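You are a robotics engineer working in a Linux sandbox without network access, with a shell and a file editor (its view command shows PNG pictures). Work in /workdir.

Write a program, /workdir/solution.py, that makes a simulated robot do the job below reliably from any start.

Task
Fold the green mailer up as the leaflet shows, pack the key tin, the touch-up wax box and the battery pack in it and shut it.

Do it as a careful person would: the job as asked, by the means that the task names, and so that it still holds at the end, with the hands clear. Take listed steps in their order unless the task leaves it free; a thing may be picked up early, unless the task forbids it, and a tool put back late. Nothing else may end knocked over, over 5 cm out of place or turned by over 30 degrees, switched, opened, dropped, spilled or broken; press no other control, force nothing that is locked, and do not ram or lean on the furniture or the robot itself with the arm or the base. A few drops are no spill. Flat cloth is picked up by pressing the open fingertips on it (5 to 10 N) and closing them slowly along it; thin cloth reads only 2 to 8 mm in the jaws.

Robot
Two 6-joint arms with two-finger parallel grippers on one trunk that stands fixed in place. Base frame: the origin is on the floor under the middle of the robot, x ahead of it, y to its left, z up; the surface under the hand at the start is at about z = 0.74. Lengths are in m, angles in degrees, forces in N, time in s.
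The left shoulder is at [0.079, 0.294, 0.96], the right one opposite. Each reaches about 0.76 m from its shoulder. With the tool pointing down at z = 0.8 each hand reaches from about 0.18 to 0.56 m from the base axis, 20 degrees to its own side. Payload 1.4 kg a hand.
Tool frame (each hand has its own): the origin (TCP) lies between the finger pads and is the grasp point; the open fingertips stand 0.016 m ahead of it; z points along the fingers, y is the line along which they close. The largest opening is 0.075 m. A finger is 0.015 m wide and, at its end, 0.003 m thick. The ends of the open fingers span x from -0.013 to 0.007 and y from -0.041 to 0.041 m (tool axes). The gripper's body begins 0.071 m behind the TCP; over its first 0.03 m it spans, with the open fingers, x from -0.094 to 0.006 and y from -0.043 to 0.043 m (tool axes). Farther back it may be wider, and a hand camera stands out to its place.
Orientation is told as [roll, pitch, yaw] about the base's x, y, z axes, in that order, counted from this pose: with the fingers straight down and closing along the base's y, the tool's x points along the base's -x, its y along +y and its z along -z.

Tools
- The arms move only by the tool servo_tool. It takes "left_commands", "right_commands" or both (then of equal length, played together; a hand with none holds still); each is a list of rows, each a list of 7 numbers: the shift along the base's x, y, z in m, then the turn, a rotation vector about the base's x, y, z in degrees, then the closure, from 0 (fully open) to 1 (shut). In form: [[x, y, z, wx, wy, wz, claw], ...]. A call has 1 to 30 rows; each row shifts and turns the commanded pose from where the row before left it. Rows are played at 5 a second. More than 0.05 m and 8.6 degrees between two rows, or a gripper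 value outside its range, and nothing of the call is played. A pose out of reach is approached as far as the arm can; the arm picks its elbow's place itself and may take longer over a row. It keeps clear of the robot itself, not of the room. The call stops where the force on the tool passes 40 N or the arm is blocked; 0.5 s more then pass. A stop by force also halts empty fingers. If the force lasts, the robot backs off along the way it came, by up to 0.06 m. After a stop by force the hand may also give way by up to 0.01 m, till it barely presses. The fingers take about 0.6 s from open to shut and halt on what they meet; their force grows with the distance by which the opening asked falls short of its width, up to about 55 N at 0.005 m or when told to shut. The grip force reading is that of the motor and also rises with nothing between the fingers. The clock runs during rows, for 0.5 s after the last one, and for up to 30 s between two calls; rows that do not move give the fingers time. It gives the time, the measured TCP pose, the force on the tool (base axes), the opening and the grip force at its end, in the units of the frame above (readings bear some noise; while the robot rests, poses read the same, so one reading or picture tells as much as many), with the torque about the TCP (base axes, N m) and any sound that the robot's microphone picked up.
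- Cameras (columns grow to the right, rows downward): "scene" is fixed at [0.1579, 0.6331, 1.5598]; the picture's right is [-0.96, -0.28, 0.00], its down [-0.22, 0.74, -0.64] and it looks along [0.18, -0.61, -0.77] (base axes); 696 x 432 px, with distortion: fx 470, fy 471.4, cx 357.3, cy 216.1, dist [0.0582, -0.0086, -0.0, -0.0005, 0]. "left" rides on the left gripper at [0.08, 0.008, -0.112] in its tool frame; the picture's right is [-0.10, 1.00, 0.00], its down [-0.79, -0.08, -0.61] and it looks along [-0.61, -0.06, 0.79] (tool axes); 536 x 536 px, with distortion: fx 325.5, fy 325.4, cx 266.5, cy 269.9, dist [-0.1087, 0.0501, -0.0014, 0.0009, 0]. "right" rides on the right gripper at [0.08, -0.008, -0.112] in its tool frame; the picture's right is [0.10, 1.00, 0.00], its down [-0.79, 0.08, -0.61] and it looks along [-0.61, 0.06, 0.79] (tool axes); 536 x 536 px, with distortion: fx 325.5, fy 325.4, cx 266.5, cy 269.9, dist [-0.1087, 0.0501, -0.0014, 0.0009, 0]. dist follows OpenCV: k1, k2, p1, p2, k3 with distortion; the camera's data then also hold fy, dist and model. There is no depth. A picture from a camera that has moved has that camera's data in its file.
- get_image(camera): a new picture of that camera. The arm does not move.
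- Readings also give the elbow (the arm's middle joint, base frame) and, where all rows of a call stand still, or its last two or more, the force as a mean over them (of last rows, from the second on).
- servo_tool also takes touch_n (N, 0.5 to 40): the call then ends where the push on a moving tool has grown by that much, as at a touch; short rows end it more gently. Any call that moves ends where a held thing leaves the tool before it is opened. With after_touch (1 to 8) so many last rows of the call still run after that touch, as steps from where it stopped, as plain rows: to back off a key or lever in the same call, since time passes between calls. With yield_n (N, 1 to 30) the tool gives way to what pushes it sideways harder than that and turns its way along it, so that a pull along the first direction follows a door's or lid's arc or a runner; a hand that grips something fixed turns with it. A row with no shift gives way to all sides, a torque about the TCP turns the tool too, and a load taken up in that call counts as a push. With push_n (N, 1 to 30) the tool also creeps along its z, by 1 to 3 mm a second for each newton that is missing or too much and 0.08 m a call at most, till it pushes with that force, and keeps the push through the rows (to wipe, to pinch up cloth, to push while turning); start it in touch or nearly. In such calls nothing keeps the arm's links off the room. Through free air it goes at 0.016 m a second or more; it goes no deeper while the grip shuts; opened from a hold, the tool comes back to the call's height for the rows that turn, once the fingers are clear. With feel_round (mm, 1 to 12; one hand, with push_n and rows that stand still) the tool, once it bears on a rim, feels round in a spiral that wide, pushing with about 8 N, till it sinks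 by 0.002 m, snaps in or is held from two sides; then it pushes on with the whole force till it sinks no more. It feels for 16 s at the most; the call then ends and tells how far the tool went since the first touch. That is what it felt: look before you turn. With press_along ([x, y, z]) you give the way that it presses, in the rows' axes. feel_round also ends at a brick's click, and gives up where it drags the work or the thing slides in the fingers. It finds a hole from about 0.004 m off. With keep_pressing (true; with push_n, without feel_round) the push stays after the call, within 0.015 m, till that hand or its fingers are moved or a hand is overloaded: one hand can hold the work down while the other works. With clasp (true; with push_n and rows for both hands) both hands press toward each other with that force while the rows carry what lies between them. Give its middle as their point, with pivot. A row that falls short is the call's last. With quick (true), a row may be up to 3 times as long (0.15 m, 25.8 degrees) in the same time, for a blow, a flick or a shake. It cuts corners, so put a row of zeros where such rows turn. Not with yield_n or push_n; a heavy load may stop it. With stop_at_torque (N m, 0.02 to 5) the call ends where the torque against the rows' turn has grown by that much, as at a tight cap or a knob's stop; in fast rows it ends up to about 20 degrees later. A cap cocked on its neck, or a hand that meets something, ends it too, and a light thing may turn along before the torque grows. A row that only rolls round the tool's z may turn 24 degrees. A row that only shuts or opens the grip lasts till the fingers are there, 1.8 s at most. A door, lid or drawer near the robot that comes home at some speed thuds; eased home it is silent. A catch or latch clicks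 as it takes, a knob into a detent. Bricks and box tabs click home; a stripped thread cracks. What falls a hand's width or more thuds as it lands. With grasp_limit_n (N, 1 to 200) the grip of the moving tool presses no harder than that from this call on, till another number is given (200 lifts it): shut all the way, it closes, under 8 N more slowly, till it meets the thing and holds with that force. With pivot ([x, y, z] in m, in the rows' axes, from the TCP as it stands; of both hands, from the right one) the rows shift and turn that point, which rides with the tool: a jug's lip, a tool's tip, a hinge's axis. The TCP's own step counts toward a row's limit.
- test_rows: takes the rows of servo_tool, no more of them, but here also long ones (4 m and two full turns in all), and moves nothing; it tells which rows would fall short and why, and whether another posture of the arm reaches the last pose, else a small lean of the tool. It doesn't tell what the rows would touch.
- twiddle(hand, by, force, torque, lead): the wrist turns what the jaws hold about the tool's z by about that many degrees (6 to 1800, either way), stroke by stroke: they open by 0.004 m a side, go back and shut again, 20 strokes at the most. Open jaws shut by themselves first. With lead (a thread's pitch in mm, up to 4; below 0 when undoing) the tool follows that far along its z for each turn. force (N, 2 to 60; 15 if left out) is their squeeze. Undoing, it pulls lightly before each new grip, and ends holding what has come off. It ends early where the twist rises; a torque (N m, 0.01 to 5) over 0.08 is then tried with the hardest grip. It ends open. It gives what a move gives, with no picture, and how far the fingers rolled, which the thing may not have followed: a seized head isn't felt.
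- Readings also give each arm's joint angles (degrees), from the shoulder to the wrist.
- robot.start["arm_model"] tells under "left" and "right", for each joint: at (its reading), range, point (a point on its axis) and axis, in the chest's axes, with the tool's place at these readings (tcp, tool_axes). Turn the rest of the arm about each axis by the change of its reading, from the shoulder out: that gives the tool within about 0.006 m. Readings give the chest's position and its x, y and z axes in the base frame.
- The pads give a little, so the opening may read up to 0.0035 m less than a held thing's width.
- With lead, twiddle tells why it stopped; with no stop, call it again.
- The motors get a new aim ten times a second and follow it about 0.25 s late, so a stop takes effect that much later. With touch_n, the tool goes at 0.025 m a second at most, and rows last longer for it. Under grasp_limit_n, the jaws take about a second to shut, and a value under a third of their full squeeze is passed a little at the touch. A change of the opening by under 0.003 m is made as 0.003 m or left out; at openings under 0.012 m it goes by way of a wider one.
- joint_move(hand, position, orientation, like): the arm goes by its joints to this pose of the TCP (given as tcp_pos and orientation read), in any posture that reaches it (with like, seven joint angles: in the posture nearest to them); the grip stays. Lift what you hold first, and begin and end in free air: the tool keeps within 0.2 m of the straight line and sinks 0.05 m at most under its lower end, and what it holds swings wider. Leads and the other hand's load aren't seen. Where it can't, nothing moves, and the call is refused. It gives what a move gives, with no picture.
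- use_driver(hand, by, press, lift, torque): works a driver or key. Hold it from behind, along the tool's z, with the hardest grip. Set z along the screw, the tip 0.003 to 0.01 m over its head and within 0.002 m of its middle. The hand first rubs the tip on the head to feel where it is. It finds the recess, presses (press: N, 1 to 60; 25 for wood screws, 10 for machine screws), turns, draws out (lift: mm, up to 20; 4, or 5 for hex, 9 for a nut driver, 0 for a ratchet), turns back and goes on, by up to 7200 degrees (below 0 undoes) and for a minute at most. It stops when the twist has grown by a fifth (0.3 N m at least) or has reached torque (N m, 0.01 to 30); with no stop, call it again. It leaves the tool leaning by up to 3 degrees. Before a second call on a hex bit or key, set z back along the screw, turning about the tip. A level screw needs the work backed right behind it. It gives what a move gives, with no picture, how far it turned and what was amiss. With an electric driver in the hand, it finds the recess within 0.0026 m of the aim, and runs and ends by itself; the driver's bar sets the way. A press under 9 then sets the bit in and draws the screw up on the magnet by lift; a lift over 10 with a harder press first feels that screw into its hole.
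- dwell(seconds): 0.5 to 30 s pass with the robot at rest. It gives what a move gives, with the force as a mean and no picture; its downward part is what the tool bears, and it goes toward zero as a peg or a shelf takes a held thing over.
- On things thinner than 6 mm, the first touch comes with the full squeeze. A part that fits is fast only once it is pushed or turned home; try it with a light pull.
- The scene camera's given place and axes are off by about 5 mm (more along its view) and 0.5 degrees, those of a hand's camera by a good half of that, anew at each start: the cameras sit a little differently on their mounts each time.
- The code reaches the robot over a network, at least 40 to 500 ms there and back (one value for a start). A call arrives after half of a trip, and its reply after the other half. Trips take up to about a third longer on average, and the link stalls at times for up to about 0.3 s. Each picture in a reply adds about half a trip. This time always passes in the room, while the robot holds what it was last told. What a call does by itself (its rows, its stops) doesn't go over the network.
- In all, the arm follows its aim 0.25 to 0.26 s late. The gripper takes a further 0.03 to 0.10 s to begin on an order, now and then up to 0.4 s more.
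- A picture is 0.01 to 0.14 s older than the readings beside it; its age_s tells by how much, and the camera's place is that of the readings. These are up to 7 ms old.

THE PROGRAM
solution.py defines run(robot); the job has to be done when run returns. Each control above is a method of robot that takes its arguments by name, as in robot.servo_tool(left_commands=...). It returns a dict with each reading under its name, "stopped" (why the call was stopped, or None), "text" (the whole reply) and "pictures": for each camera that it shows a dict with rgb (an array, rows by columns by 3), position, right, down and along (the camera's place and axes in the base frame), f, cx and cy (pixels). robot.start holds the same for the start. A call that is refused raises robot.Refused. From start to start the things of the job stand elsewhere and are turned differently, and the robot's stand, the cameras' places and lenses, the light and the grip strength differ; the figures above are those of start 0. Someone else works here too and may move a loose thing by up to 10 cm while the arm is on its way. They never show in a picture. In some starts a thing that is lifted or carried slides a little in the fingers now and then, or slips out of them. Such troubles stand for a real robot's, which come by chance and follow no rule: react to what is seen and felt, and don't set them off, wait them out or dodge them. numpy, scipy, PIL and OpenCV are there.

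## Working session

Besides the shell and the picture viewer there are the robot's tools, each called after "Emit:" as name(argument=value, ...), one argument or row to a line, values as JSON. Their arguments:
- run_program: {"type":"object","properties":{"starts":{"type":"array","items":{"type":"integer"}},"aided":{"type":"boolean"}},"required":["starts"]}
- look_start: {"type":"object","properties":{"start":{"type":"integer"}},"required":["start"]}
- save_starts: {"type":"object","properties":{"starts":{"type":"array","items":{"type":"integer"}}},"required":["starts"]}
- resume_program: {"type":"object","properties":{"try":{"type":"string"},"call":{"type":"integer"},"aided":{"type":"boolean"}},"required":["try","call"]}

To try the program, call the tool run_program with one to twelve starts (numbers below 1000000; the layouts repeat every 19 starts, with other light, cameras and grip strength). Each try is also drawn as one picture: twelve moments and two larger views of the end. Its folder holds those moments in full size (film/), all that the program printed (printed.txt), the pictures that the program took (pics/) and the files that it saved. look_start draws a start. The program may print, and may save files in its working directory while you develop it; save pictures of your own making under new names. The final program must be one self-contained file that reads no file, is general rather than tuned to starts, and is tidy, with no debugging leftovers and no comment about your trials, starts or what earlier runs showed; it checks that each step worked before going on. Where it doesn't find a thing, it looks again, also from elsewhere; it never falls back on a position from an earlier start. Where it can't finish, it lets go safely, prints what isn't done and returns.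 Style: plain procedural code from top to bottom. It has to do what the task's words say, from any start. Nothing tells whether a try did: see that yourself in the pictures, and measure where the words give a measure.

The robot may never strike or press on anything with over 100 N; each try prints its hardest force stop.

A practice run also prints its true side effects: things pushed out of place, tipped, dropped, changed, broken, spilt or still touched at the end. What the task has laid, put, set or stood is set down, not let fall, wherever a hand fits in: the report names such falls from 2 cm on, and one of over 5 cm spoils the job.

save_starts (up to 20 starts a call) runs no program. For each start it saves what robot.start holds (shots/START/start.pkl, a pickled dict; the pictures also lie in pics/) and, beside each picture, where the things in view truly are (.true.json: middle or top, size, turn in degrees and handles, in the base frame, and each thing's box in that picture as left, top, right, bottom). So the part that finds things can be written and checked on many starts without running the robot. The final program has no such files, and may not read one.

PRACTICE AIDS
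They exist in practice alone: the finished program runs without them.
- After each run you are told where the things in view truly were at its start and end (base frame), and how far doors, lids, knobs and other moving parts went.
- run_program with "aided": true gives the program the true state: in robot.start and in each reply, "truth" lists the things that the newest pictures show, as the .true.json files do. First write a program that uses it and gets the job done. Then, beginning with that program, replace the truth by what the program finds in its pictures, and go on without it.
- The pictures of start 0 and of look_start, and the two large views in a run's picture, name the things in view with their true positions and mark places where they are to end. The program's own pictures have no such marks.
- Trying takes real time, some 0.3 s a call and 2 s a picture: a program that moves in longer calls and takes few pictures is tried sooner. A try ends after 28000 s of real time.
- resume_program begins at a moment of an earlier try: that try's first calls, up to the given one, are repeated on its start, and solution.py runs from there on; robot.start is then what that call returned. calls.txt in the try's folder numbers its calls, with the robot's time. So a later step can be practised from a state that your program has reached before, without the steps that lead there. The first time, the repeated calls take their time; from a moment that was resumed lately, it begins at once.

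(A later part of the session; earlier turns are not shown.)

Emit:
run_program(
  starts=[200,201,202,203,204,205,206,207,208,209,210,211],
  aided=false,
)

```text
start 200: the program ran to its end; ended at 808 s after 483 calls; force stops 1, the hardest at 42 N; side effects: none; picture: runs/075_start200/film.png
truly, at the start (base frame, m): green mailer middle [0.248, -0.031, 0.741], turned -77.0 degrees; key tin middle [0.493, 0.276, 0.748], turned 50.0 degrees; green mailer inside top [0.252, -0.03, 0.743], turned -77.0 degrees; touch-up wax box middle [0.393, -0.243, 0.748], turned -107.0 degrees; battery pack middle [0.555, -0.208, 0.749], turned 45.0 degrees; green mailer right inner wall middle [0.293, -0.225, 0.741], turned to 0.0 degrees (shut 90.0, open 0.0); green mailer right wall top middle [0.286, -0.191, 0.741], turned to 0.0 degrees (shut 90.0, open 0.0); green mailer right outer wall middle [0.278, -0.157, 0.741], turned to -0.0 degrees (shut 90.0, open 0.0); green mailer right back ear middle [0.363, -0.129, 0.741], turned to 0.0 degrees (shut 90.0, open 0.0); green mailer left back ear middle [0.308, 0.108, 0.741], turned to 0.0 degrees (shut 90.0, open 0.0); green mailer left outer wall middle [0.219, 0.096, 0.741], turned to -0.0 degrees (shut 90.0, open 0.0); green mailer left wall top middle [0.211, 0.13, 0.741], turned to 0.0 degrees (shut 90.0, open 0.0); green mailer back wall middle [0.337, -0.01, 0.741], turned to -0.0 degrees (shut 90.0, open 0.0); green mailer left inner wall middle [0.203, 0.163, 0.741], turned to 0.0 degrees (shut 90.0, open 0.0); green mailer left front ear middle [0.134, 0.067, 0.741], turned to -0.0 degrees (shut 90.0, open 0.0); green mailer left lid wing middle [0.399, 0.118, 0.741], turned to 0.0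 degrees (shut 90.0, open 0.0)
truly, at the end (base frame, m): green mailer middle [0.396, -0.002, 0.741], turned -89.0 degrees; green mailer right wall top middle [0.397, -0.097, 0.805], turned to 78.7 degrees (shut 90.0, open 0.0); green mailer left wall top middle [0.394, 0.093, 0.805], turned to 89.1 degrees (shut 90.0, open 0.0); green mailer right lid wing middle [0.398, -0.085, 0.779], turned to 99.2 degrees (shut 90.0, open 0.0); green mailer right inner wall middle [0.397, -0.093, 0.775], turned to 100.5 degrees (shut 90.0, open 0.0); green mailer right outer wall middle [0.397, -0.1, 0.773], turned to 89.7 degrees (shut 90.0, open 0.0); green mailer left lid wing middle [0.395, 0.08, 0.779], turned to 103.0 degrees (shut 90.0, open 0.0); green mailer left outer wall middle [0.394, 0.097, 0.773], turned to 89.6 degrees (shut 90.0, open 0.0); green mailer left inner wall middle [0.394, 0.09, 0.774], turned to 90.2 degrees (shut 90.0, open 0.0); green mailer lid middle [0.396, -0.002, 0.802], turned to 91.5 degrees (shut 90.0, open 0.0); green mailer front wall middle [0.336, -0.003, 0.773], turned to 89.3 degrees (shut 90.0, open 0.0); green mailer tuck flap middle [0.339, -0.003, 0.772], turned to 88.1 degrees (shut 90.0, open 0.0); green mailer back wall middle [0.454, -0.001, 0.773], turned to 90.8 degrees (shut 90.0, open 0.0); leaflet middle [0.712, 0.034, 0.873], turned -90.0 degrees
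truly, parts that move: green mailer right inner wall turns from 90 (shut) to 0 (open) degrees: 0 at the start, 0 to 133.8 on the way, 100.5 at the end; green mailer right wall top turns from 90 (shut) to 0 (open) degrees: 0 at the start, 0 to 82.4 on the way, 78.7 at the end; green mailer right outer wall turns from 90 (shut) to 0 (open) degrees: -0 at the start, -0.2 to 90.5 on the way, 89.7 at the end; green mailer right back ear turns from 90 (shut) to 0 (open) degrees: 0 at the start, -15.8 to 139.8 on the way, 89.5 at the end; green mailer left back ear turns from 90 (shut) to 0 (open) degrees: 0 at the start, -15.9 to 166.1 on the way, 89.5 at the end; green mailer left outer wall turns from 90 (shut) to 0 (open) degrees: -0 at the start, -5.7 to 90.5 on the way, 89.6 at the end; green mailer left wall top turns from 90 (shut) to 0 (open) degrees: 0 at the start, -0.7 to 90 on the way, 89.1 at the end; green mailer back wall turns from 90 (shut) to 0 (open) degrees: -0 at the start, -0.5 to 143.4 on the way, 90.8 at the end
The mailer is folded, packed and shut.

start 201: the program ran to its end; ended at 1082 s after 537 calls; force stops 1, the hardest at 43 N; side effects: none; picture: runs/075_start201/film.png
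truly, at the start (base frame, m): green mailer middle [0.28, -0.023, 0.741], turned -67.0 degrees; key tin middle [0.53, 0.272, 0.748], turned 130.0 degrees; green mailer inside top [0.284, -0.021, 0.743], turned -67.0 degrees; touch-up wax box middle [0.592, -0.139, 0.748], turned 19.0 degrees; battery pack middle [0.508, -0.135, 0.749], turned 75.0 degrees; green mailer right wall top middle [0.345, -0.174, 0.741], turned to 0.0 degrees (shut 90.0, open 0.0); green mailer right outer wall middle [0.331, -0.142, 0.741], turned to -0.0 degrees (shut 90.0, open 0.0); green mailer right inner wall middle [0.358, -0.206, 0.741], turned to 0.0 degrees (shut 90.0, open 0.0); green mailer right back ear middle [0.41, -0.099, 0.741], turned to 0.0 degrees (shut 90.0, open 0.0); green mailer right front ear middle [0.246, -0.169, 0.741], turned to -0.0 degrees (shut 90.0, open 0.0); green mailer left back ear middle [0.315, 0.124, 0.741], turned to 0.0 degrees (shut 90.0, open 0.0); green mailer right lid wing middle [0.489, -0.054, 0.741], turned to 0.0 degrees (shut 90.0, open 0.0); green mailer back wall middle [0.364, 0.013, 0.741], turned to -0.0 degrees (shut 90.0, open 0.0); green mailer left outer wall middle [0.229, 0.097, 0.741], turned to -0.0 degrees (shut 90.0, open 0.0); green mailer left wall top middle [0.215, 0.129, 0.741], turned to 0.0 degrees (shut 90.0, open 0.0); green mailer left lid wing middle [0.403, 0.149, 0.741], turned to 0.0 degrees (shut 90.0, open 0.0)
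truly, at the end (base frame, m): green mailer right wall top middle [0.409, -0.103, 0.805], turned to 78.7 degrees (shut 90.0, open 0.0); green mailer left wall top middle [0.398, 0.087, 0.805], turned to 87.6 degrees (shut 90.0, open 0.0); green mailer right lid wing middle [0.409, -0.09, 0.779], turned to 102.9 degrees (shut 90.0, open 0.0); green mailer right inner wall middle [0.408, -0.099, 0.775], turned to 100.5 degrees (shut 90.0, open 0.0); green mailer left lid wing middle [0.4, 0.074, 0.779], turned to 103.0 degrees (shut 90.0, open 0.0); green mailer right outer wall middle [0.409, -0.106, 0.773], turned to 89.7 degrees (shut 90.0, open 0.0); green mailer left outer wall middle [0.398, 0.09, 0.773], turned to 89.6 degrees (shut 90.0, open 0.0); green mailer left inner wall middle [0.399, 0.083, 0.774], turned to 91.7 degrees (shut 90.0, open 0.0); green mailer lid middle [0.404, -0.008, 0.802], turned to 91.5 degrees (shut 90.0, open 0.0); green mailer front wall middle [0.344, -0.011, 0.773], turned to 89.5 degrees (shut 90.0, open 0.0); green mailer tuck flap middle [0.347, -0.011, 0.772], turned to 88.1 degrees (shut 90.0, open 0.0); green mailer back wall middle [0.462, -0.005, 0.773], turned to 90.8 degrees (shut 90.0, open 0.0); leaflet middle [0.709, 0.122, 0.873], turned -92.0 degrees
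truly, parts that move: green mailer right wall top turns from 90 (shut) to 0 (open) degrees: 0 at the start, 0 to 82.4 on the way, 78.7 at the end; green mailer right outer wall turns from 90 (shut) to 0 (open) degrees: -0 at the start, -0.1 to 90.6 on the way, 89.7 at the end; green mailer right inner wall turns from 90 (shut) to 0 (open) degrees: 0 at the start, 0 to 132.6 on the way, 100.5 at the end; green mailer right back ear turns from 90 (shut) to 0 (open) degrees: 0 at the start, -14.7 to 137.4 on the way, 89.5 at the end; green mailer right front ear turns from 90 (shut) to 0 (open) degrees: -0 at the start, -59.9 to 149.2 on the way, 89.5 at the end; green mailer left back ear turns from 90 (shut) to 0 (open) degrees: 0 at the start, -14.7 to 168.7 on the way, 89.5 at the end; green mailer right lid wing turns from 90 (shut) to 0 (open) degrees: 0 at the start, -1.4 to 172 on the way, 102.9 at the end; green mailer back wall turns from 90 (shut) to 0 (open) degrees: -0 at the start, -2.6 to 143 on the way, 90.8 at the end
packing the key tin: the key tin is not held
tucking the flap in: the flap is not bent far enough
The mailer is folded, packed and shut.

start 202: the program ran to its end; ended at 796 s after 442 calls; force stops 1, the hardest at 42 N; side effects: none; picture: runs/075_start202/film.png
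truly, at the start (base frame, m): green mailer middle [0.429, -0.018, 0.741], turned -75.0 degrees; key tin middle [0.425, 0.297, 0.748], turned 59.0 degrees; green mailer inside top [0.433, -0.017, 0.743], turned -75.0 degrees; touch-up wax box middle [0.636, -0.228, 0.748], turned 6.0 degrees; battery pack middle [0.34, -0.29, 0.749], turned -138.0 degrees; green mailer left front ear middle [0.311, 0.076, 0.741], turned to -0.0 degrees (shut 90.0, open 0.0); green mailer left outer wall middle [0.395, 0.108, 0.741], turned to -0.0 degrees (shut 90.0, open 0.0); green mailer left wall top middle [0.385, 0.141, 0.741], turned to -0.0 degrees (shut 90.0, open 0.0); green mailer front wall middle [0.342, -0.042, 0.741], turned to 0.0 degrees (shut 90.0, open 0.0); green mailer left inner wall middle [0.376, 0.174, 0.741], turned to 0.0 degrees (shut 90.0, open 0.0); green mailer right front ear middle [0.375, -0.158, 0.741], turned to -0.0 degrees (shut 90.0, open 0.0); green mailer left back ear middle [0.483, 0.123, 0.741], turned to 0.0 degrees (shut 90.0, open 0.0); green mailer right outer wall middle [0.464, -0.143, 0.741], turned to 0.0 degrees (shut 90.0, open 0.0); green mailer right wall top middle [0.473, -0.177, 0.741], turned to 0.0 degrees (shut 90.0, open 0.0); green mailer right inner wall middle [0.482, -0.21, 0.741], turned to 0.0 degrees (shut 90.0, open 0.0); green mailer back wall middle [0.517, 0.006, 0.741], turned to 0.0 degrees (shut 90.0, open 0.0)
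truly, at the end (base frame, m): green mailer middle [0.4, -0.006, 0.741], turned -89.0 degrees; green mailer left wall top middle [0.399, 0.089, 0.805], turned to 80.1 degrees (shut 90.0, open 0.0); green mailer right wall top middle [0.401, -0.102, 0.805], turned to 77.5 degrees (shut 90.0, open 0.0); green mailer right front ear middle [0.368, -0.102, 0.772], turned to 89.5 degrees (shut 90.0, open 0.0); green mailer left lid wing middle [0.4, 0.075, 0.779], turned to 103.0 degrees (shut 90.0, open 0.0); green mailer left front ear middle [0.366, 0.088, 0.772], turned to 89.5 degrees (shut 90.0, open 0.0); green mailer right lid wing middle [0.402, -0.089, 0.779], turned to 99.8 degrees (shut 90.0, open 0.0); green mailer right inner wall middle [0.401, -0.098, 0.775], turned to 101.7 degrees (shut 90.0, open 0.0); green mailer left inner wall middle [0.399, 0.085, 0.775], turned to 99.2 degrees (shut 90.0, open 0.0); green mailer left outer wall middle [0.399, 0.092, 0.773], turned to 89.6 degrees (shut 90.0, open 0.0); green mailer right outer wall middle [0.401, -0.105, 0.773], turned to 89.7 degrees (shut 90.0, open 0.0); green mailer lid middle [0.401, -0.006, 0.802], turned to 91.5 degrees (shut 90.0, open 0.0); green mailer front wall middle [0.341, -0.007, 0.773], turned to 89.3 degrees (shut 90.0, open 0.0); green mailer tuck flap middle [0.344, -0.007, 0.772], turned to 88.1 degrees (shut 90.0, open 0.0); green mailer back wall middle [0.459, -0.006, 0.773], turned to 90.8 degrees (shut 90.0, open 0.0)
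truly, parts that move: green mailer left front ear turns from 90 (shut) to 0 (open) degrees: -0 at the start, -71.2 to 162 on the way, 89.5 at the end; green mailer left outer wall turns from 90 (shut) to 0 (open) degrees: -0 at the start, -1.3 to 90.6 on the way, 89.6 at the end; green mailer left wall top turns from 90 (shut) to 0 (open) degrees: -0 at the start, -0.6 to 81.4 on the way, 80.1 at the end; green mailer front wall turns from 90 (shut) to 0 (open) degrees: 0 at the start, 0 to 159.3 on the way, 89.3 at the end; green mailer left inner wall turns from 90 (shut) to 0 (open) degrees: 0 at the start, 0 to 134.3 on the way, 99.2 at the end; green mailer right front ear turns from 90 (shut) to 0 (open) degrees: -0 at the start, -70 to 152.9 on the way, 89.5 at the end; green mailer left back ear turns from 90 (shut) to 0 (open) degrees: 0 at the start, -18 to 167.4 on the way, 89.5 at the end; green mailer right outer wall turns from 90 (shut) to 0 (open) degrees: 0 at the start, -0.2 to 90.5 on the way, 89.7 at the end
The mailer is folded, packed and shut.

start 203: the program ran to its end; ended at 826 s after 474 calls; force stops 1, the hardest at 47 N; side effects: none; picture: runs/075_start203/film.png
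truly, at the start (base frame, m): green mailer middle [0.474, 0.061, 0.741], turned -125.0 degrees; key tin middle [0.701, 0.202, 0.748], turned -72.0 degrees; green mailer inside top [0.477, 0.058, 0.743], turned -125.0 degrees; touch-up wax box middle [0.633, -0.235, 0.748], turned 163.0 degrees; battery pack middle [0.516, -0.231, 0.749], turned 73.0 degrees; green mailer front wall middle [0.4, 0.113, 0.741], turned to 0.0 degrees (shut 90.0, open 0.0); green mailer right front ear middle [0.331, 0.013, 0.741], turned to -0.0 degrees (shut 90.0, open 0.0); green mailer left front ear middle [0.471, 0.211, 0.741], turned to -0.0 degrees (shut 90.0, open 0.0); green mailer right outer wall middle [0.399, -0.046, 0.741], turned to -0.0 degrees (shut 90.0, open 0.0); green mailer right wall top middle [0.379, -0.074, 0.741], turned to 0.0 degrees (shut 90.0, open 0.0); green mailer left outer wall middle [0.549, 0.167, 0.741], turned to -0.0 degrees (shut 90.0, open 0.0); green mailer right inner wall middle [0.359, -0.102, 0.741], turned to 0.0 degrees (shut 90.0, open 0.0); green mailer left wall top middle [0.569, 0.195, 0.741], turned to 0.0 degrees (shut 90.0, open 0.0); green mailer back wall middle [0.548, 0.008, 0.741], turned to -0.0 degrees (shut 90.0, open 0.0); green mailer right back ear middle [0.477, -0.09, 0.741], turned to 0.0 degrees (shut 90.0, open 0.0); green mailer left inner wall middle [0.589, 0.223, 0.741], turned to 0.0 degrees (shut 90.0, open 0.0)
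truly, at the end (base frame, m): green mailer right wall top middle [0.398, -0.1, 0.805], turned to 79.2 degrees (shut 90.0, open 0.0); green mailer left wall top middle [0.407, 0.09, 0.805], turned to 78.6 degrees (shut 90.0, open 0.0); green mailer right lid wing middle [0.399, -0.088, 0.779], turned to 99.1 degrees (shut 90.0, open 0.0); green mailer right inner wall middle [0.398, -0.096, 0.775], turned to 100.0 degrees (shut 90.0, open 0.0); green mailer right outer wall middle [0.398, -0.103, 0.773], turned to 89.7 degrees (shut 90.0, open 0.0); green mailer left lid wing middle [0.407, 0.077, 0.779], turned to 103.1 degrees (shut 90.0, open 0.0); green mailer left inner wall middle [0.407, 0.087, 0.775], turned to 100.6 degrees (shut 90.0, open 0.0); green mailer left outer wall middle [0.408, 0.094, 0.773], turned to 89.7 degrees (shut 90.0, open 0.0); green mailer lid middle [0.403, -0.005, 0.802], turned to 91.3 degrees (shut 90.0, open 0.0); green mailer front wall middle [0.343, -0.002, 0.773], turned to 89.2 degrees (shut 90.0, open 0.0); green mailer tuck flap middle [0.346, -0.002, 0.772], turned to 88.3 degrees (shut 90.0, open 0.0); green mailer back wall middle [0.461, -0.008, 0.773], turned to 91.0 degrees (shut 90.0, open 0.0); pressure gauge middle [0.353, 0.495, 0.762], turned -90.0 degrees
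truly, parts that move: green mailer front wall turns from 90 (shut) to 0 (open) degrees: 0 at the start, 0 to 158.9 on the way, 89.2 at the end; green mailer right front ear turns from 90 (shut) to 0 (open) degrees: -0 at the start, -69.6 to 145.9 on the way, 89.5 at the end; green mailer left front ear turns from 90 (shut) to 0 (open) degrees: -0 at the start, -70.4 to 165.9 on the way, 89.5 at the end; green mailer right outer wall turns from 90 (shut) to 0 (open) degrees: -0 at the start, -0.1 to 90.6 on the way, 89.7 at the end; green mailer right wall top turns from 90 (shut) to 0 (open) degrees: 0 at the start, -0.1 to 81.9 on the way, 79.2 at the end; green mailer left outer wall turns from 90 (shut) to 0 (open) degrees: -0 at the start, -0.2 to 90.6 on the way, 89.7 at the end; green mailer right inner wall turns from 90 (shut) to 0 (open) degrees: 0 at the start, 0 to 131.4 on the way, 100 at the end; green mailer left wall top turns from 90 (shut) to 0 (open) degrees: 0 at the start, 0 to 80.4 on the way, 78.6 at the end
The mailer is folded, packed and shut.

start 204: the program ran to its end; ended at 768 s after 465 calls; force stops 0; side effects: none; picture: runs/075_start204/film.png
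truly, at the start (base frame, m): green mailer middle [0.418, 0.091, 0.741], turned -86.0 degrees; key tin middle [0.619, 0.364, 0.748], turned -122.0 degrees; green mailer inside top [0.422, 0.092, 0.743], turned -86.0 degrees; touch-up wax box middle [0.583, -0.168, 0.748], turned 126.0 degrees; battery pack middle [0.332, -0.145, 0.749], turned -42.0 degrees; green mailer right front ear middle [0.338, -0.036, 0.741], turned to -0.0 degrees (shut 90.0, open 0.0); green mailer right outer wall middle [0.428, -0.038, 0.741], turned to -0.0 degrees (shut 90.0, open 0.0); green mailer front wall middle [0.328, 0.085, 0.741], turned to 0.0 degrees (shut 90.0, open 0.0); green mailer right wall top middle [0.43, -0.073, 0.741], turned to 0.0 degrees (shut 90.0, open 0.0); green mailer right inner wall middle [0.433, -0.107, 0.741], turned to 0.0 degrees (shut 90.0, open 0.0); green mailer left front ear middle [0.32, 0.206, 0.741], turned to -0.0 degrees (shut 90.0, open 0.0); green mailer left outer wall middle [0.409, 0.221, 0.741], turned to -0.0 degrees (shut 90.0, open 0.0); green mailer left wall top middle [0.406, 0.256, 0.741], turned to 0.0 degrees (shut 90.0, open 0.0); green mailer right back ear middle [0.516, -0.023, 0.741], turned to 0.0 degrees (shut 90.0, open 0.0); green mailer left inner wall middle [0.404, 0.29, 0.741], turned to 0.0 degrees (shut 90.0, open 0.0); green mailer left back ear middle [0.498, 0.219, 0.741], turned to 0.0 degrees (shut 90.0, open 0.0)
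truly, at the end (base frame, m): green mailer middle [0.39, 0.016, 0.741], turned -89.0 degrees; green mailer left wall top middle [0.388, 0.112, 0.805], turned to 84.9 degrees (shut 90.0, open 0.0); green mailer right wall top middle [0.392, -0.079, 0.805], turned to 79.6 degrees (shut 90.0, open 0.0); green mailer left lid wing middle [0.389, 0.098, 0.779], turned to 103.2 degrees (shut 90.0, open 0.0); green mailer left front ear middle [0.355, 0.111, 0.772], turned to 89.5 degrees (shut 90.0, open 0.0); green mailer right front ear middle [0.359, -0.079, 0.772], turned to 89.5 degrees (shut 90.0, open 0.0); green mailer right lid wing middle [0.393, -0.067, 0.779], turned to 98.8 degrees (shut 90.0, open 0.0); green mailer left inner wall middle [0.388, 0.108, 0.774], turned to 94.4 degrees (shut 90.0, open 0.0); green mailer left outer wall middle [0.388, 0.115, 0.773], turned to 89.6 degrees (shut 90.0, open 0.0); green mailer right inner wall middle [0.392, -0.075, 0.775], turned to 99.6 degrees (shut 90.0, open 0.0); green mailer right outer wall middle [0.392, -0.082, 0.773], turned to 89.6 degrees (shut 90.0, open 0.0); green mailer lid middle [0.391, 0.016, 0.802], turned to 91.5 degrees (shut 90.0, open 0.0); green mailer front wall middle [0.33, 0.015, 0.773], turned to 89.3 degrees (shut 90.0, open 0.0); green mailer tuck flap middle [0.334, 0.015, 0.772], turned to 88.1 degrees (shut 90.0, open 0.0); green mailer back wall middle [0.448, 0.018, 0.773], turned to 90.8 degrees (shut 90.0, open 0.0)
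truly, parts that move: green mailer right front ear turns from 90 (shut) to 0 (open) degrees: -0 at the start, -68.4 to 151.2 on the way, 89.5 at the end; green mailer right outer wall turns from 90 (shut) to 0 (open) degrees: -0 at the start, -0.3 to 91 on the way, 89.6 at the end; green mailer front wall turns from 90 (shut) to 0 (open) degrees: 0 at the start, 0 to 158.4 on the way, 89.3 at the end; green mailer right wall top turns from 90 (shut) to 0 (open) degrees: 0 at the start, 0 to 82.9 on the way, 79.6 at the end; green mailer right inner wall turns from 90 (shut) to 0 (open) degrees: 0 at the start, 0 to 135.7 on the way, 99.6 at the end; green mailer left front ear turns from 90 (shut) to 0 (open) degrees: -0 at the start, -68.4 to 166.4 on the way, 89.5 at the end; green mailer left outer wall turns from 90 (shut) to 0 (open) degrees: -0 at the start, -0.3 to 90.5 on the way, 89.6 at the end; green mailer left wall top turns from 90 (shut) to 0 (open) degrees: 0 at the start, -1 to 85.8 on the way, 84.9 at the end
The mailer is folded, packed and shut.

start 205: the program ran to its end; ended at 827 s after 463 calls; force stops 4, the hardest at 44 N; side effects: none; picture: runs/075_start205/film.png
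truly, at the start (base frame, m): green mailer middle [0.426, 0.031, 0.741], turned -98.0 degrees; key tin middle [0.575, 0.237, 0.748], turned 2.0 degrees; green mailer inside top [0.43, 0.031, 0.743], turned -98.0 degrees; touch-up wax box middle [0.56, -0.241, 0.748], turned 52.0 degrees; battery pack middle [0.501, -0.328, 0.749], turned 19.0 degrees; green mailer front wall middle [0.336, 0.044, 0.741], turned to 0.0 degrees (shut 90.0, open 0.0); green mailer left front ear middle [0.355, 0.164, 0.741], turned to -0.0 degrees (shut 90.0, open 0.0); green mailer right front ear middle [0.32, -0.076, 0.741], turned to -0.0 degrees (shut 90.0, open 0.0); green mailer left outer wall middle [0.444, 0.16, 0.741], turned to -0.0 degrees (shut 90.0, open 0.0); green mailer left wall top middle [0.449, 0.194, 0.741], turned to 0.0 degrees (shut 90.0, open 0.0); green mailer right outer wall middle [0.407, -0.097, 0.741], turned to -0.0 degrees (shut 90.0, open 0.0); green mailer left inner wall middle [0.454, 0.228, 0.741], turned to 0.0 degrees (shut 90.0, open 0.0); green mailer right wall top middle [0.402, -0.132, 0.741], turned to 0.0 degrees (shut 90.0, open 0.0); green mailer back wall middle [0.515, 0.018, 0.741], turned to -0.0 degrees (shut 90.0, open 0.0); green mailer left back ear middle [0.531, 0.138, 0.741], turned to 0.0 degrees (shut 90.0, open 0.0); green mailer right inner wall middle [0.397, -0.166, 0.741], turned to 0.0 degrees (shut 90.0, open 0.0)
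truly, at the end (base frame, m): green mailer middle [0.394, 0.023, 0.741], turned -91.0 degrees; green mailer left wall top middle [0.395, 0.119, 0.805], turned to 88.7 degrees (shut 90.0, open 0.0); green mailer right wall top middle [0.392, -0.072, 0.805], turned to 86.3 degrees (shut 90.0, open 0.0); green mailer left front ear middle [0.362, 0.119, 0.772], turned to 89.5 degrees (shut 90.0, open 0.0); green mailer left lid wing middle [0.396, 0.105, 0.779], turned to 103.1 degrees (shut 90.0, open 0.0); green mailer right lid wing middle [0.393, -0.059, 0.779], turned to 102.2 degrees (shut 90.0, open 0.0); green mailer left outer wall middle [0.395, 0.122, 0.773], turned to 89.6 degrees (shut 90.0, open 0.0); green mailer left inner wall middle [0.395, 0.115, 0.774], turned to 90.7 degrees (shut 90.0, open 0.0); green mailer right outer wall middle [0.392, -0.075, 0.773], turned to 89.6 degrees (shut 90.0, open 0.0); green mailer right inner wall middle [0.392, -0.068, 0.774], turned to 93.0 degrees (shut 90.0, open 0.0); green mailer lid middle [0.394, 0.023, 0.802], turned to 91.5 degrees (shut 90.0, open 0.0); green mailer front wall middle [0.334, 0.024, 0.773], turned to 89.2 degrees (shut 90.0, open 0.0); green mailer tuck flap middle [0.337, 0.024, 0.772], turned to 88.1 degrees (shut 90.0, open 0.0); green mailer back wall middle [0.452, 0.023, 0.773], turned to 90.8 degrees (shut 90.0, open 0.0); pressure gauge middle [0.353, 0.495, 0.762], turned -90.0 degrees; hammer arrester middle [0.42, 0.514, 0.779], turned -90.0 degrees
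truly, parts that move: green mailer front wall turns from 90 (shut) to 0 (open) degrees: 0 at the start, 0 to 159.5 on the way, 89.2 at the end; green mailer left front ear turns from 90 (shut) to 0 (open) degrees: -0 at the start, -72.1 to 165.5 on the way, 89.5 at the end; green mailer right front ear turns from 90 (shut) to 0 (open) degrees: -0 at the start, -68.7 to 148.4 on the way, 89.5 at the end; green mailer left outer wall turns from 90 (shut) to 0 (open) degrees: -0 at the start, -0.2 to 90.5 on the way, 89.6 at the end; green mailer left wall top turns from 90 (shut) to 0 (open) degrees: 0 at the start, -0.4 to 90.3 on the way, 88.7 at the end; green mailer right outer wall turns from 90 (shut) to 0 (open) degrees: -0 at the start, -0.2 to 90.6 on the way, 89.6 at the end; green mailer left inner wall turns from 90 (shut) to 0 (open) degrees: 0 at the start, -0.1 to 136.7 on the way, 90.7 at the end; green mailer right wall top turns from 90 (shut) to 0 (open) degrees: 0 at the start, 0 to 89.8 on the way, 86.3 at the end
The mailer is folded, packed and shut.

start 206: the program ran to its end; ended at 915 s after 552 calls; force stops 6, the hardest at 46 N; side effects: none; picture: runs/075_start206/film.png
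truly, at the start (base frame, m): green mailer middle [0.297, -0.061, 0.741], turned -105.0 degrees; key tin middle [0.462, 0.174, 0.748], turned 67.0 degrees; green mailer inside top [0.301, -0.062, 0.743], turned -105.0 degrees; touch-up wax box middle [0.586, -0.296, 0.748], turned 82.0 degrees; battery pack middle [0.458, -0.311, 0.749], turned -120.0 degrees; green mailer right back ear middle [0.351, -0.201, 0.741], turned to 0.0 degrees (shut 90.0, open 0.0); green mailer left front ear middle [0.244, 0.08, 0.741], turned to -0.0 degrees (shut 90.0, open 0.0); green mailer left outer wall middle [0.332, 0.065, 0.741], turned to -0.0 degrees (shut 90.0, open 0.0); green mailer right outer wall middle [0.263, -0.186, 0.741], turned to -0.0 degrees (shut 90.0, open 0.0); green mailer left wall top middle [0.341, 0.098, 0.741], turned to 0.0 degrees (shut 90.0, open 0.0); green mailer right wall top middle [0.253, -0.22, 0.741], turned to 0.0 degrees (shut 90.0, open 0.0); green mailer front wall middle [0.21, -0.037, 0.741], turned to 0.0 degrees (shut 90.0, open 0.0); green mailer right inner wall middle [0.244, -0.253, 0.741], turned to 0.0 degrees (shut 90.0, open 0.0); green mailer right lid wing middle [0.441, -0.215, 0.741], turned to 0.0 degrees (shut 90.0, open 0.0); green mailer left inner wall middle [0.35, 0.131, 0.741], turned to 0.0 degrees (shut 90.0, open 0.0); green mailer left back ear middle [0.415, 0.032, 0.741], turned to 0.0 degrees (shut 90.0, open 0.0)
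truly, at the end (base frame, m): green mailer middle [0.394, 0.019, 0.741], turned -93.0 degrees; green mailer left wall top middle [0.399, 0.114, 0.804], turned to 92.5 degrees (shut 90.0, open 0.0); green mailer right wall top middle [0.389, -0.076, 0.805], turned to 80.9 degrees (shut 90.0, open 0.0); green mailer left front ear middle [0.366, 0.116, 0.772], turned to 89.5 degrees (shut 90.0, open 0.0); green mailer left lid wing middle [0.399, 0.101, 0.779], turned to 103.0 degrees (shut 90.0, open 0.0); green mailer left outer wall middle [0.399, 0.117, 0.773], turned to 89.6 degrees (shut 90.0, open 0.0); green mailer left inner wall middle [0.399, 0.11, 0.773], turned to 86.8 degrees (shut 90.0, open 0.0); green mailer right lid wing middle [0.39, -0.063, 0.779], turned to 102.2 degrees (shut 90.0, open 0.0); green mailer right inner wall middle [0.389, -0.072, 0.775], turned to 98.4 degrees (shut 90.0, open 0.0); green mailer right outer wall middle [0.388, -0.079, 0.773], turned to 89.6 degrees (shut 90.0, open 0.0); green mailer lid middle [0.395, 0.019, 0.802], turned to 91.5 degrees (shut 90.0, open 0.0); green mailer front wall middle [0.335, 0.022, 0.773], turned to 89.3 degrees (shut 90.0, open 0.0); green mailer tuck flap middle [0.338, 0.022, 0.772], turned to 88.1 degrees (shut 90.0, open 0.0); green mailer back wall middle [0.452, 0.016, 0.773], turned to 90.8 degrees (shut 90.0, open 0.0)
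truly, parts that move: green mailer right back ear turns from 90 (shut) to 0 (open) degrees: 0 at the start, -18 to 137.6 on the way, 89.5 at the end; green mailer left front ear turns from 90 (shut) to 0 (open) degrees: -0 at the start, -73.3 to 165.9 on the way, 89.5 at the end; green mailer left outer wall turns from 90 (shut) to 0 (open) degrees: -0 at the start, -1.1 to 90.6 on the way, 89.6 at the end; green mailer right outer wall turns from 90 (shut) to 0 (open) degrees: -0 at the start, -0.2 to 93.5 on the way, 89.6 at the end; green mailer left wall top turns from 90 (shut) to 0 (open) degrees: 0 at the start, -1 to 94.9 on the way, 92.5 at the end; green mailer right wall top turns from 90 (shut) to 0 (open) degrees: 0 at the start, -0.8 to 83.6 on the way, 80.9 at the end; green mailer front wall turns from 90 (shut) to 0 (open) degrees: 0 at the start, 0 to 159.9 on the way, 89.3 at the end; green mailer right inner wall turns from 90 (shut) to 0 (open) degrees: 0 at the start, 0 to 129.1 on the way, 98.4 at the end
locking the right side: the side wall has not come round its ears
packing the key tin: the key tin is not held
The mailer is folded, packed and shut.

start 207: the program ran to its end; ended at 891 s after 544 calls; force stops 0; side effects: none; picture: runs/075_start207/film.png
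truly, at the start (base frame, m): green mailer middle [0.275, 0.04, 0.741], turned -116.0 degrees; key tin middle [0.507, 0.244, 0.748], turned 173.0 degrees; green mailer inside top [0.279, 0.039, 0.743], turned -116.0 degrees; touch-up wax box middle [0.524, -0.217, 0.748], turned -100.0 degrees; battery pack middle [0.334, -0.269, 0.749], turned -168.0 degrees; green mailer left outer wall middle [0.332, 0.157, 0.741], turned to -0.0 degrees (shut 90.0, open 0.0); green mailer left back ear middle [0.408, 0.111, 0.741], turned to 0.0 degrees (shut 90.0, open 0.0); green mailer left wall top middle [0.347, 0.189, 0.741], turned to 0.0 degrees (shut 90.0, open 0.0); green mailer back wall middle [0.357, 0.001, 0.741], turned to -0.0 degrees (shut 90.0, open 0.0); green mailer left front ear middle [0.248, 0.188, 0.741], turned to -0.0 degrees (shut 90.0, open 0.0); green mailer left inner wall middle [0.362, 0.22, 0.741], turned to 0.0 degrees (shut 90.0, open 0.0); green mailer front wall middle [0.194, 0.08, 0.741], turned to 0.0 degrees (shut 90.0, open 0.0); green mailer right back ear middle [0.303, -0.108, 0.741], turned to 0.0 degrees (shut 90.0, open 0.0); green mailer right lid wing middle [0.39, -0.137, 0.741], turned to 0.0 degrees (shut 90.0, open 0.0); green mailer left lid wing middle [0.485, 0.061, 0.741], turned to 0.0 degrees (shut 90.0, open 0.0); green mailer right outer wall middle [0.219, -0.077, 0.741], turned to -0.0 degrees (shut 90.0, open 0.0)
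truly, at the end (base frame, m): green mailer left wall top middle [0.413, 0.087, 0.805], turned to 77.8 degrees (shut 90.0, open 0.0); green mailer right wall top middle [0.424, -0.103, 0.805], turned to 82.3 degrees (shut 90.0, open 0.0); green mailer right front ear middle [0.391, -0.104, 0.772], turned to 89.5 degrees (shut 90.0, open 0.0); green mailer left lid wing middle [0.415, 0.074, 0.779], turned to 103.0 degrees (shut 90.0, open 0.0); green mailer right lid wing middle [0.424, -0.09, 0.779], turned to 102.1 degrees (shut 90.0, open 0.0); green mailer left inner wall middle [0.414, 0.084, 0.775], turned to 101.4 degrees (shut 90.0, open 0.0); green mailer left outer wall middle [0.413, 0.091, 0.773], turned to 89.7 degrees (shut 90.0, open 0.0); green mailer right inner wall middle [0.423, -0.099, 0.774], turned to 97.0 degrees (shut 90.0, open 0.0); green mailer right outer wall middle [0.424, -0.106, 0.773], turned to 89.6 degrees (shut 90.0, open 0.0); green mailer lid middle [0.419, -0.008, 0.802], turned to 91.5 degrees (shut 90.0, open 0.0); green mailer front wall middle [0.359, -0.011, 0.773], turned to 89.3 degrees (shut 90.0, open 0.0); green mailer tuck flap middle [0.362, -0.011, 0.772], turned to 88.1 degrees (shut 90.0, open 0.0); green mailer back wall middle [0.477, -0.004, 0.773], turned to 90.8 degrees (shut 90.0, open 0.0); leaflet middle [0.713, 0.079, 0.873], turned -89.0 degrees
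truly, parts that move: green mailer left outer wall turns from 90 (shut) to 0 (open) degrees: -0 at the start, -0.6 to 90.5 on the way, 89.7 at the end; green mailer left back ear turns from 90 (shut) to 0 (open) degrees: 0 at the start, -18.3 to 165.8 on the way, 89.5 at the end; green mailer left wall top turns from 90 (shut) to 0 (open) degrees: 0 at the start, -0.8 to 80.4 on the way, 77.8 at the end; green mailer back wall turns from 90 (shut) to 0 (open) degrees: -0 at the start, -0.5 to 146.3 on the way, 90.8 at the end; green mailer left front ear turns from 90 (shut) to 0 (open) degrees: -0 at the start, -69.2 to 166.1 on the way, 89.5 at the end; green mailer left inner wall turns from 90 (shut) to 0 (open) degrees: 0 at the start, 0 to 137.9 on the way, 101.4 at the end; green mailer front wall turns from 90 (shut) to 0 (open) degrees: 0 at the start, 0 to 158.6 on the way, 89.3 at the end; green mailer right back ear turns from 90 (shut) to 0 (open) degrees: 0 at the start, -18.2 to 141 on the way, 89.5 at the end
packing the key tin: the key tin is not held
tucking the flap in: the flap is not bent far enough
The mailer is folded, packed and shut.

start 208: the program ran to its end; ended at 811 s after 484 calls; force stops 3, the hardest at 44 N; side effects: none; picture: runs/075_start208/film.png
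truly, at the start (base frame, m): green mailer middle [0.29, 0.095, 0.741], turned -95.0 degrees; key tin middle [0.507, 0.318, 0.748], turned -162.0 degrees; green mailer inside top [0.294, 0.095, 0.743], turned -95.0 degrees; touch-up wax box middle [0.47, -0.107, 0.748], turned 175.0 degrees; battery pack middle [0.427, -0.229, 0.749], turned -115.0 degrees; green mailer right inner wall middle [0.274, -0.103, 0.741], turned to 0.0 degrees (shut 90.0, open 0.0); green mailer right wall top middle [0.277, -0.069, 0.741], turned to 0.0 degrees (shut 90.0, open 0.0); green mailer right outer wall middle [0.28, -0.034, 0.741], turned to -0.0 degrees (shut 90.0, open 0.0); green mailer right back ear middle [0.369, -0.032, 0.741], turned to 0.0 degrees (shut 90.0, open 0.0); green mailer right front ear middle [0.192, -0.018, 0.741], turned to -0.0 degrees (shut 90.0, open 0.0); green mailer right lid wing middle [0.461, -0.029, 0.741], turned to 0.0 degrees (shut 90.0, open 0.0); green mailer left outer wall middle [0.3, 0.225, 0.741], turned to -0.0 degrees (shut 90.0, open 0.0); green mailer back wall middle [0.381, 0.088, 0.741], turned to -0.0 degrees (shut 90.0, open 0.0); green mailer left back ear middle [0.389, 0.209, 0.741], turned to 0.0 degrees (shut 90.0, open 0.0); green mailer left wall top middle [0.303, 0.26, 0.741], turned to 0.0 degrees (shut 90.0, open 0.0); green mailer front wall middle [0.2, 0.103, 0.741], turned to 0.0 degrees (shut 90.0, open 0.0)
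truly, at the end (base frame, m): green mailer middle [0.37, -0.03, 0.741], turned -89.0 degrees; green mailer left wall top middle [0.368, 0.066, 0.805], turned to 78.6 degrees (shut 90.0, open 0.0); green mailer right wall top middle [0.371, -0.125, 0.805], turned to 79.1 degrees (shut 90.0, open 0.0); green mailer left lid wing middle [0.369, 0.052, 0.779], turned to 103.1 degrees (shut 90.0, open 0.0); green mailer left front ear middle [0.335, 0.065, 0.772], turned to 89.5 degrees (shut 90.0, open 0.0); green mailer left inner wall middle [0.368, 0.062, 0.775], turned to 100.6 degrees (shut 90.0, open 0.0); green mailer left outer wall middle [0.368, 0.069, 0.773], turned to 89.7 degrees (shut 90.0, open 0.0); green mailer right front ear middle [0.338, -0.125, 0.772], turned to 89.5 degrees (shut 90.0, open 0.0); green mailer right lid wing middle [0.372, -0.113, 0.779], turned to 99.0 degrees (shut 90.0, open 0.0); green mailer right inner wall middle [0.371, -0.121, 0.775], turned to 100.1 degrees (shut 90.0, open 0.0); green mailer right outer wall middle [0.371, -0.128, 0.773], turned to 89.7 degrees (shut 90.0, open 0.0); green mailer lid middle [0.37, -0.03, 0.802], turned to 91.5 degrees (shut 90.0, open 0.0); green mailer front wall middle [0.31, -0.03, 0.773], turned to 89.3 degrees (shut 90.0, open 0.0); green mailer tuck flap middle [0.313, -0.03, 0.772], turned to 88.1 degrees (shut 90.0, open 0.0); green mailer back wall middle [0.428, -0.029, 0.773], turned to 90.8 degrees (shut 90.0, open 0.0); leaflet middle [0.724, 0.06, 0.873], turned -90.0 degrees
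truly, parts that move: green mailer right inner wall turns from 90 (shut) to 0 (open) degrees: 0 at the start, 0 to 135.5 on the way, 100.1 at the end; green mailer right wall top turns from 90 (shut) to 0 (open) degrees: 0 at the start, 0 to 82.7 on the way, 79.1 at the end; green mailer right outer wall turns from 90 (shut) to 0 (open) degrees: -0 at the start, -0.5 to 90.5 on the way, 89.7 at the end; green mailer right back ear turns from 90 (shut) to 0 (open) degrees: 0 at the start, -26.4 to 140.6 on the way, 89.5 at the end; green mailer right front ear turns from 90 (shut) to 0 (open) degrees: -0 at the start, -64.7 to 152.4 on the way, 89.5 at the end; green mailer right lid wing turns from 90 (shut) to 0 (open) degrees: 0 at the start, 0 to 172 on the way, 99 at the end; green mailer left outer wall turns from 90 (shut) to 0 (open) degrees: -0 at the start, -2.7 to 90.6 on the way, 89.7 at the end; green mailer back wall turns from 90 (shut) to 0 (open) degrees: -0 at the start, -2.4 to 149.1 on the way, 90.8 at the end
locking the right side: a hand was stopped on its way
The mailer is folded, packed and shut.

start 209: the program ran to its end; ended at 940 s after 500 calls; force stops 2, the hardest at 42 N; side effects: none; picture: runs/075_start209/film.png
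truly, at the start (base frame, m): green mailer middle [0.24, 0.096, 0.741], turned -87.0 degrees; key tin middle [0.465, 0.377, 0.748], turned -8.0 degrees; green mailer inside top [0.244, 0.096, 0.743], turned -87.0 degrees; touch-up wax box middle [0.475, -0.162, 0.748], turned -1.0 degrees; battery pack middle [0.265, -0.217, 0.749], turned 80.0 degrees; green mailer right inner wall middle [0.251, -0.103, 0.741], turned to 0.0 degrees (shut 90.0, open 0.0); green mailer right back ear middle [0.336, -0.02, 0.741], turned to 0.0 degrees (shut 90.0, open 0.0); green mailer right wall top middle [0.249, -0.069, 0.741], turned to 0.0 degrees (shut 90.0, open 0.0); green mailer right outer wall middle [0.247, -0.034, 0.741], turned to -0.0 degrees (shut 90.0, open 0.0); green mailer right lid wing middle [0.426, -0.005, 0.741], turned to 0.0 degrees (shut 90.0, open 0.0); green mailer left back ear middle [0.323, 0.222, 0.741], turned to 0.0 degrees (shut 90.0, open 0.0); green mailer right front ear middle [0.158, -0.03, 0.741], turned to -0.0 degrees (shut 90.0, open 0.0); green mailer left outer wall middle [0.233, 0.226, 0.741], turned to -0.0 degrees (shut 90.0, open 0.0); green mailer back wall middle [0.331, 0.101, 0.741], turned to -0.0 degrees (shut 90.0, open 0.0); green mailer left wall top middle [0.232, 0.261, 0.741], turned to 0.0 degrees (shut 90.0, open 0.0); green mailer left lid wing middle [0.414, 0.216, 0.741], turned to 0.0 degrees (shut 90.0, open 0.0)
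truly, at the end (base frame, m): green mailer middle [0.398, 0.004, 0.741], turned -89.0 degrees; green mailer right wall top middle [0.399, -0.091, 0.805], turned to 84.6 degrees (shut 90.0, open 0.0); green mailer left wall top middle [0.397, 0.099, 0.805], turned to 79.0 degrees (shut 90.0, open 0.0); green mailer right front ear middle [0.366, -0.091, 0.772], turned to 89.5 degrees (shut 90.0, open 0.0); green mailer right lid wing middle [0.4, -0.079, 0.779], turned to 99.9 degrees (shut 90.0, open 0.0); green mailer right outer wall middle [0.399, -0.094, 0.773], turned to 89.6 degrees (shut 90.0, open 0.0); green mailer right inner wall middle [0.399, -0.087, 0.774], turned to 94.7 degrees (shut 90.0, open 0.0); green mailer left lid wing middle [0.398, 0.086, 0.779], turned to 103.1 degrees (shut 90.0, open 0.0); green mailer left front ear middle [0.364, 0.099, 0.772], turned to 89.5 degrees (shut 90.0, open 0.0); green mailer left inner wall middle [0.397, 0.096, 0.775], turned to 100.3 degrees (shut 90.0, open 0.0); green mailer left outer wall middle [0.397, 0.103, 0.773], turned to 89.7 degrees (shut 90.0, open 0.0); green mailer lid middle [0.399, 0.004, 0.802], turned to 91.5 degrees (shut 90.0, open 0.0); green mailer front wall middle [0.339, 0.004, 0.773], turned to 89.3 degrees (shut 90.0, open 0.0); green mailer tuck flap middle [0.342, 0.004, 0.772], turned to 88.1 degrees (shut 90.0, open 0.0); green mailer back wall middle [0.457, 0.005, 0.773], turned to 90.8 degrees (shut 90.0, open 0.0); leaflet middle [0.709, 0.125, 0.873], turned -92.0 degrees
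truly, parts that move: green mailer right inner wall turns from 90 (shut) to 0 (open) degrees: 0 at the start, 0 to 134.8 on the way, 94.7 at the end; green mailer right back ear turns from 90 (shut) to 0 (open) degrees: 0 at the start, -17.4 to 133.2 on the way, 89.5 at the end; green mailer right wall top turns from 90 (shut) to 0 (open) degrees: 0 at the start, 0 to 87.5 on the way, 84.6 at the end; green mailer right outer wall turns from 90 (shut) to 0 (open) degrees: -0 at the start, -0.2 to 90.6 on the way, 89.6 at the end; green mailer right lid wing turns from 90 (shut) to 0 (open) degrees: 0 at the start, -0.3 to 172 on the way, 99.9 at the end; green mailer left back ear turns from 90 (shut) to 0 (open) degrees: 0 at the start, -17.4 to 165.3 on the way, 89.5 at the end; green mailer right front ear turns from 90 (shut) to 0 (open) degrees: -0 at the start, -73.6 to 153.3 on the way, 89.5 at the end; green mailer left outer wall turns from 90 (shut) to 0 (open) degrees: -0 at the start, -2.6 to 90.6 on the way, 89.7 at the end
The mailer is folded, packed and shut.

start 210: the program ran to its end; ended at 783 s after 367 calls; force stops 0; side effects: none; picture: runs/075_start210/film.png
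truly, at the start (base frame, m): green mailer middle [0.419, -0.079, 0.741], turned -77.0 degrees; key tin middle [0.563, 0.252, 0.748], turned -163.0 degrees; green mailer inside top [0.423, -0.078, 0.743], turned -77.0 degrees; touch-up wax box middle [0.633, -0.272, 0.748], turned -86.0 degrees; battery pack middle [0.559, -0.3, 0.749], turned 115.0 degrees; green mailer left inner wall middle [0.374, 0.115, 0.741], turned to 0.0 degrees (shut 90.0, open 0.0); green mailer left wall top middle [0.382, 0.082, 0.741], turned to 0.0 degrees (shut 90.0, open 0.0); green mailer left outer wall middle [0.39, 0.048, 0.741], turned to -0.0 degrees (shut 90.0, open 0.0); green mailer left front ear middle [0.305, 0.019, 0.741], turned to -0.0 degrees (shut 90.0, open 0.0); green mailer right front ear middle [0.36, -0.217, 0.741], turned to -0.0 degrees (shut 90.0, open 0.0); green mailer left back ear middle [0.479, 0.06, 0.741], turned to 0.0 degrees (shut 90.0, open 0.0); green mailer right outer wall middle [0.449, -0.205, 0.741], turned to -0.0 degrees (shut 90.0, open 0.0); green mailer front wall middle [0.331, -0.099, 0.741], turned to 0.0 degrees (shut 90.0, open 0.0); green mailer right wall top middle [0.457, -0.239, 0.741], turned to 0.0 degrees (shut 90.0, open 0.0); green mailer right inner wall middle [0.464, -0.273, 0.741], turned to 0.0 degrees (shut 90.0, open 0.0); green mailer back wall middle [0.508, -0.058, 0.741], turned to -0.0 degrees (shut 90.0, open 0.0)
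truly, at the end (base frame, m): green mailer middle [0.431, 0.02, 0.741], turned -91.0 degrees; key tin middle [0.436, 0.066, 0.751], turned 180.0 degrees; green mailer inside top [0.435, 0.02, 0.743], turned -91.0 degrees; touch-up wax box middle [0.56, -0.213, 0.756], turned -87.0 degrees; battery pack middle [0.557, -0.325, 0.749], turned 180.0 degrees; green mailer left lid wing middle [0.493, 0.13, 0.863], turned to 0.0 degrees (shut 90.0, open 0.0); green mailer right lid wing middle [0.491, -0.091, 0.863], turned to 0.9 degrees (shut 90.0, open 0.0); green mailer left wall top middle [0.432, 0.115, 0.805], turned to 85.0 degrees (shut 90.0, open 0.0); green mailer left outer wall middle [0.432, 0.119, 0.773], turned to 89.6 degrees (shut 90.0, open 0.0); green mailer left inner wall middle [0.432, 0.112, 0.774], turned to 94.3 degrees (shut 90.0, open 0.0); green mailer left back ear middle [0.465, 0.115, 0.772], turned to 89.5 degrees (shut 90.0, open 0.0); green mailer tuck flap middle [0.493, 0.02, 0.947], turned to -0.0 degrees (shut 90.0, open 0.0); green mailer right wall top middle [0.43, -0.075, 0.805], turned to 81.3 degrees (shut 90.0, open 0.0); green mailer lid middle [0.492, 0.02, 0.862], turned to -0.1 degrees (shut 90.0, open 0.0); green mailer right outer wall middle [0.43, -0.078, 0.773], turned to 89.6 degrees (shut 90.0, open 0.0); green mailer right inner wall middle [0.43, -0.071, 0.775], turned to 97.9 degrees (shut 90.0, open 0.0)
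truly, parts that move: green mailer left inner wall turns from 90 (shut) to 0 (open) degrees: 0 at the start, -0.1 to 136.9 on the way, 94.3 at the end; green mailer left wall top turns from 90 (shut) to 0 (open) degrees: 0 at the start, -1 to 85 on the way, 85 at the end; green mailer left outer wall turns from 90 (shut) to 0 (open) degrees: -0 at the start, -3.5 to 90.5 on the way, 89.6 at the end; green mailer left front ear turns from 90 (shut) to 0 (open) degrees: -0 at the start, -66.1 to 165.9 on the way, 89.5 at the end; green mailer right front ear turns from 90 (shut) to 0 (open) degrees: -0 at the start, -66.1 to 151.1 on the way, 89.5 at the end; green mailer left back ear turns from 90 (shut) to 0 (open) degrees: 0 at the start, -26.8 to 165 on the way, 89.5 at the end; green mailer right outer wall turns from 90 (shut) to 0 (open) degrees: -0 at the start, -0.3 to 90.5 on the way, 89.6 at the end; green mailer front wall turns from 90 (shut) to 0 (open) degrees: 0 at the start, 0 to 157.7 on the way, 89.3 at the end
packing the touch-up wax box: the touch-up wax box is not where it was
packing the touch-up wax box: the touch-up wax box is not where it was
packing the touch-up wax box: the touch-up wax box is not where it was
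packing the touch-up wax box: the touch-up wax box is not where it was
Not done: packing the touch-up wax box, and what comes after it.

start 211: the program ran to its end; ended at 1022 s after 524 calls; force stops 7, the hardest at 44 N; side effects: none; picture: runs/075_start211/film.png
truly, at the start (base frame, m): green mailer middle [0.29, 0.026, 0.741], turned -88.0 degrees; key tin middle [0.283, 0.321, 0.748], turned 159.0 degrees; green mailer inside top [0.294, 0.026, 0.743], turned -88.0 degrees; touch-up wax box middle [0.518, -0.183, 0.748], turned 160.0 degrees; battery pack middle [0.311, -0.276, 0.749], turned 158.0 degrees; green mailer front wall middle [0.2, 0.023, 0.741], turned to 0.0 degrees (shut 90.0, open 0.0); green mailer right outer wall middle [0.294, -0.104, 0.741], turned to -0.0 degrees (shut 90.0, open 0.0); green mailer left outer wall middle [0.286, 0.156, 0.741], turned to -0.0 degrees (shut 90.0, open 0.0); green mailer right wall top middle [0.295, -0.139, 0.741], turned to 0.0 degrees (shut 90.0, open 0.0); green mailer left front ear middle [0.197, 0.144, 0.741], turned to -0.0 degrees (shut 90.0, open 0.0); green mailer right front ear middle [0.205, -0.098, 0.741], turned to -0.0 degrees (shut 90.0, open 0.0); green mailer right inner wall middle [0.297, -0.173, 0.741], turned to 0.0 degrees (shut 90.0, open 0.0); green mailer left wall top middle [0.285, 0.19, 0.741], turned to 0.0 degrees (shut 90.0, open 0.0); green mailer back wall middle [0.381, 0.029, 0.741], turned to -0.0 degrees (shut 90.0, open 0.0); green mailer left back ear middle [0.375, 0.15, 0.741], turned to 0.0 degrees (shut 90.0, open 0.0); green mailer right back ear middle [0.383, -0.093, 0.741], turned to 0.0 degrees (shut 90.0, open 0.0)
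truly, at the end (base frame, m): green mailer middle [0.409, -0.119, 0.741], turned -85.0 degrees; key tin middle [0.347, 0.364, 0.748], turned -179.0 degrees; green mailer inside top [0.413, -0.119, 0.743], turned -85.0 degrees; touch-up wax box middle [0.531, -0.181, 0.748], turned -178.0 degrees; battery pack middle [0.379, -0.298, 0.749], turned -179.0 degrees; green mailer left lid wing middle [0.509, 0.0, 0.852], turned to 0.0 degrees (shut 90.0, open 0.0); green mailer right lid wing middle [0.527, -0.22, 0.852], turned to 0.7 degrees (shut 90.0, open 0.0); green mailer right inner wall middle [0.422, -0.275, 0.795], turned to 59.7 degrees (shut 90.0, open 0.0); green mailer right front ear middle [0.374, -0.229, 0.777], turned to 62.9 degrees (shut 90.0, open 0.0); green mailer left front ear middle [0.36, -0.027, 0.777], turned to 87.2 degrees (shut 90.0, open 0.0); green mailer tuck flap middle [0.554, -0.107, 0.928], turned to -0.1 degrees (shut 90.0, open 0.0); green mailer lid middle [0.518, -0.11, 0.851], turned to -0.7 degrees (shut 90.0, open 0.0); green mailer left inner wall middle [0.393, 0.074, 0.762], turned to 28.3 degrees (shut 90.0, open 0.0); green mailer front wall middle [0.342, -0.125, 0.772], turned to 75.6 degrees (shut 90.0, open 0.0); green mailer right back ear middle [0.466, -0.22, 0.779], turned to 67.8 degrees (shut 90.0, open 0.0); green mailer left back ear middle [0.448, -0.016, 0.78], turned to 79.6 degrees (shut 90.0, open 0.0)
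truly, parts that move: green mailer front wall turns from 90 (shut) to 0 (open) degrees: 0 at the start, 0 to 161.9 on the way, 75.6 at the end; green mailer right outer wall turns from 90 (shut) to 0 (open) degrees: -0 at the start, -0.1 to 90.6 on the way, 16.7 at the end; green mailer left outer wall turns from 90 (shut) to 0 (open) degrees: -0 at the start, -0.2 to 7.4 on the way, 3.3 at the end; green mailer right wall top turns from 90 (shut) to 0 (open) degrees: 0 at the start, -0.7 to 70.6 on the way, 27.1 at the end; green mailer left front ear turns from 90 (shut) to 0 (open) degrees: -0 at the start, -78.9 to 166.6 on the way, 87.2 at the end; green mailer right front ear turns from 90 (shut) to 0 (open) degrees: -0 at the start, -78.9 to 155.2 on the way, 62.9 at the end; green mailer right inner wall turns from 90 (shut) to 0 (open) degrees: 0 at the start, 0 to 139.3 on the way, 59.7 at the end; green mailer left wall top turns from 90 (shut) to 0 (open) degrees: 0 at the start, -1 to 8.1 on the way, 0.5 at the end
raising the front wall: a hand was stopped on its way
locking the left side: the mailer is not where it was
locking the left side: the side wall has not come round its ears
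locking the left side: the side wall has not come round its ears
Not done: locking the left side, and what comes after it.
```

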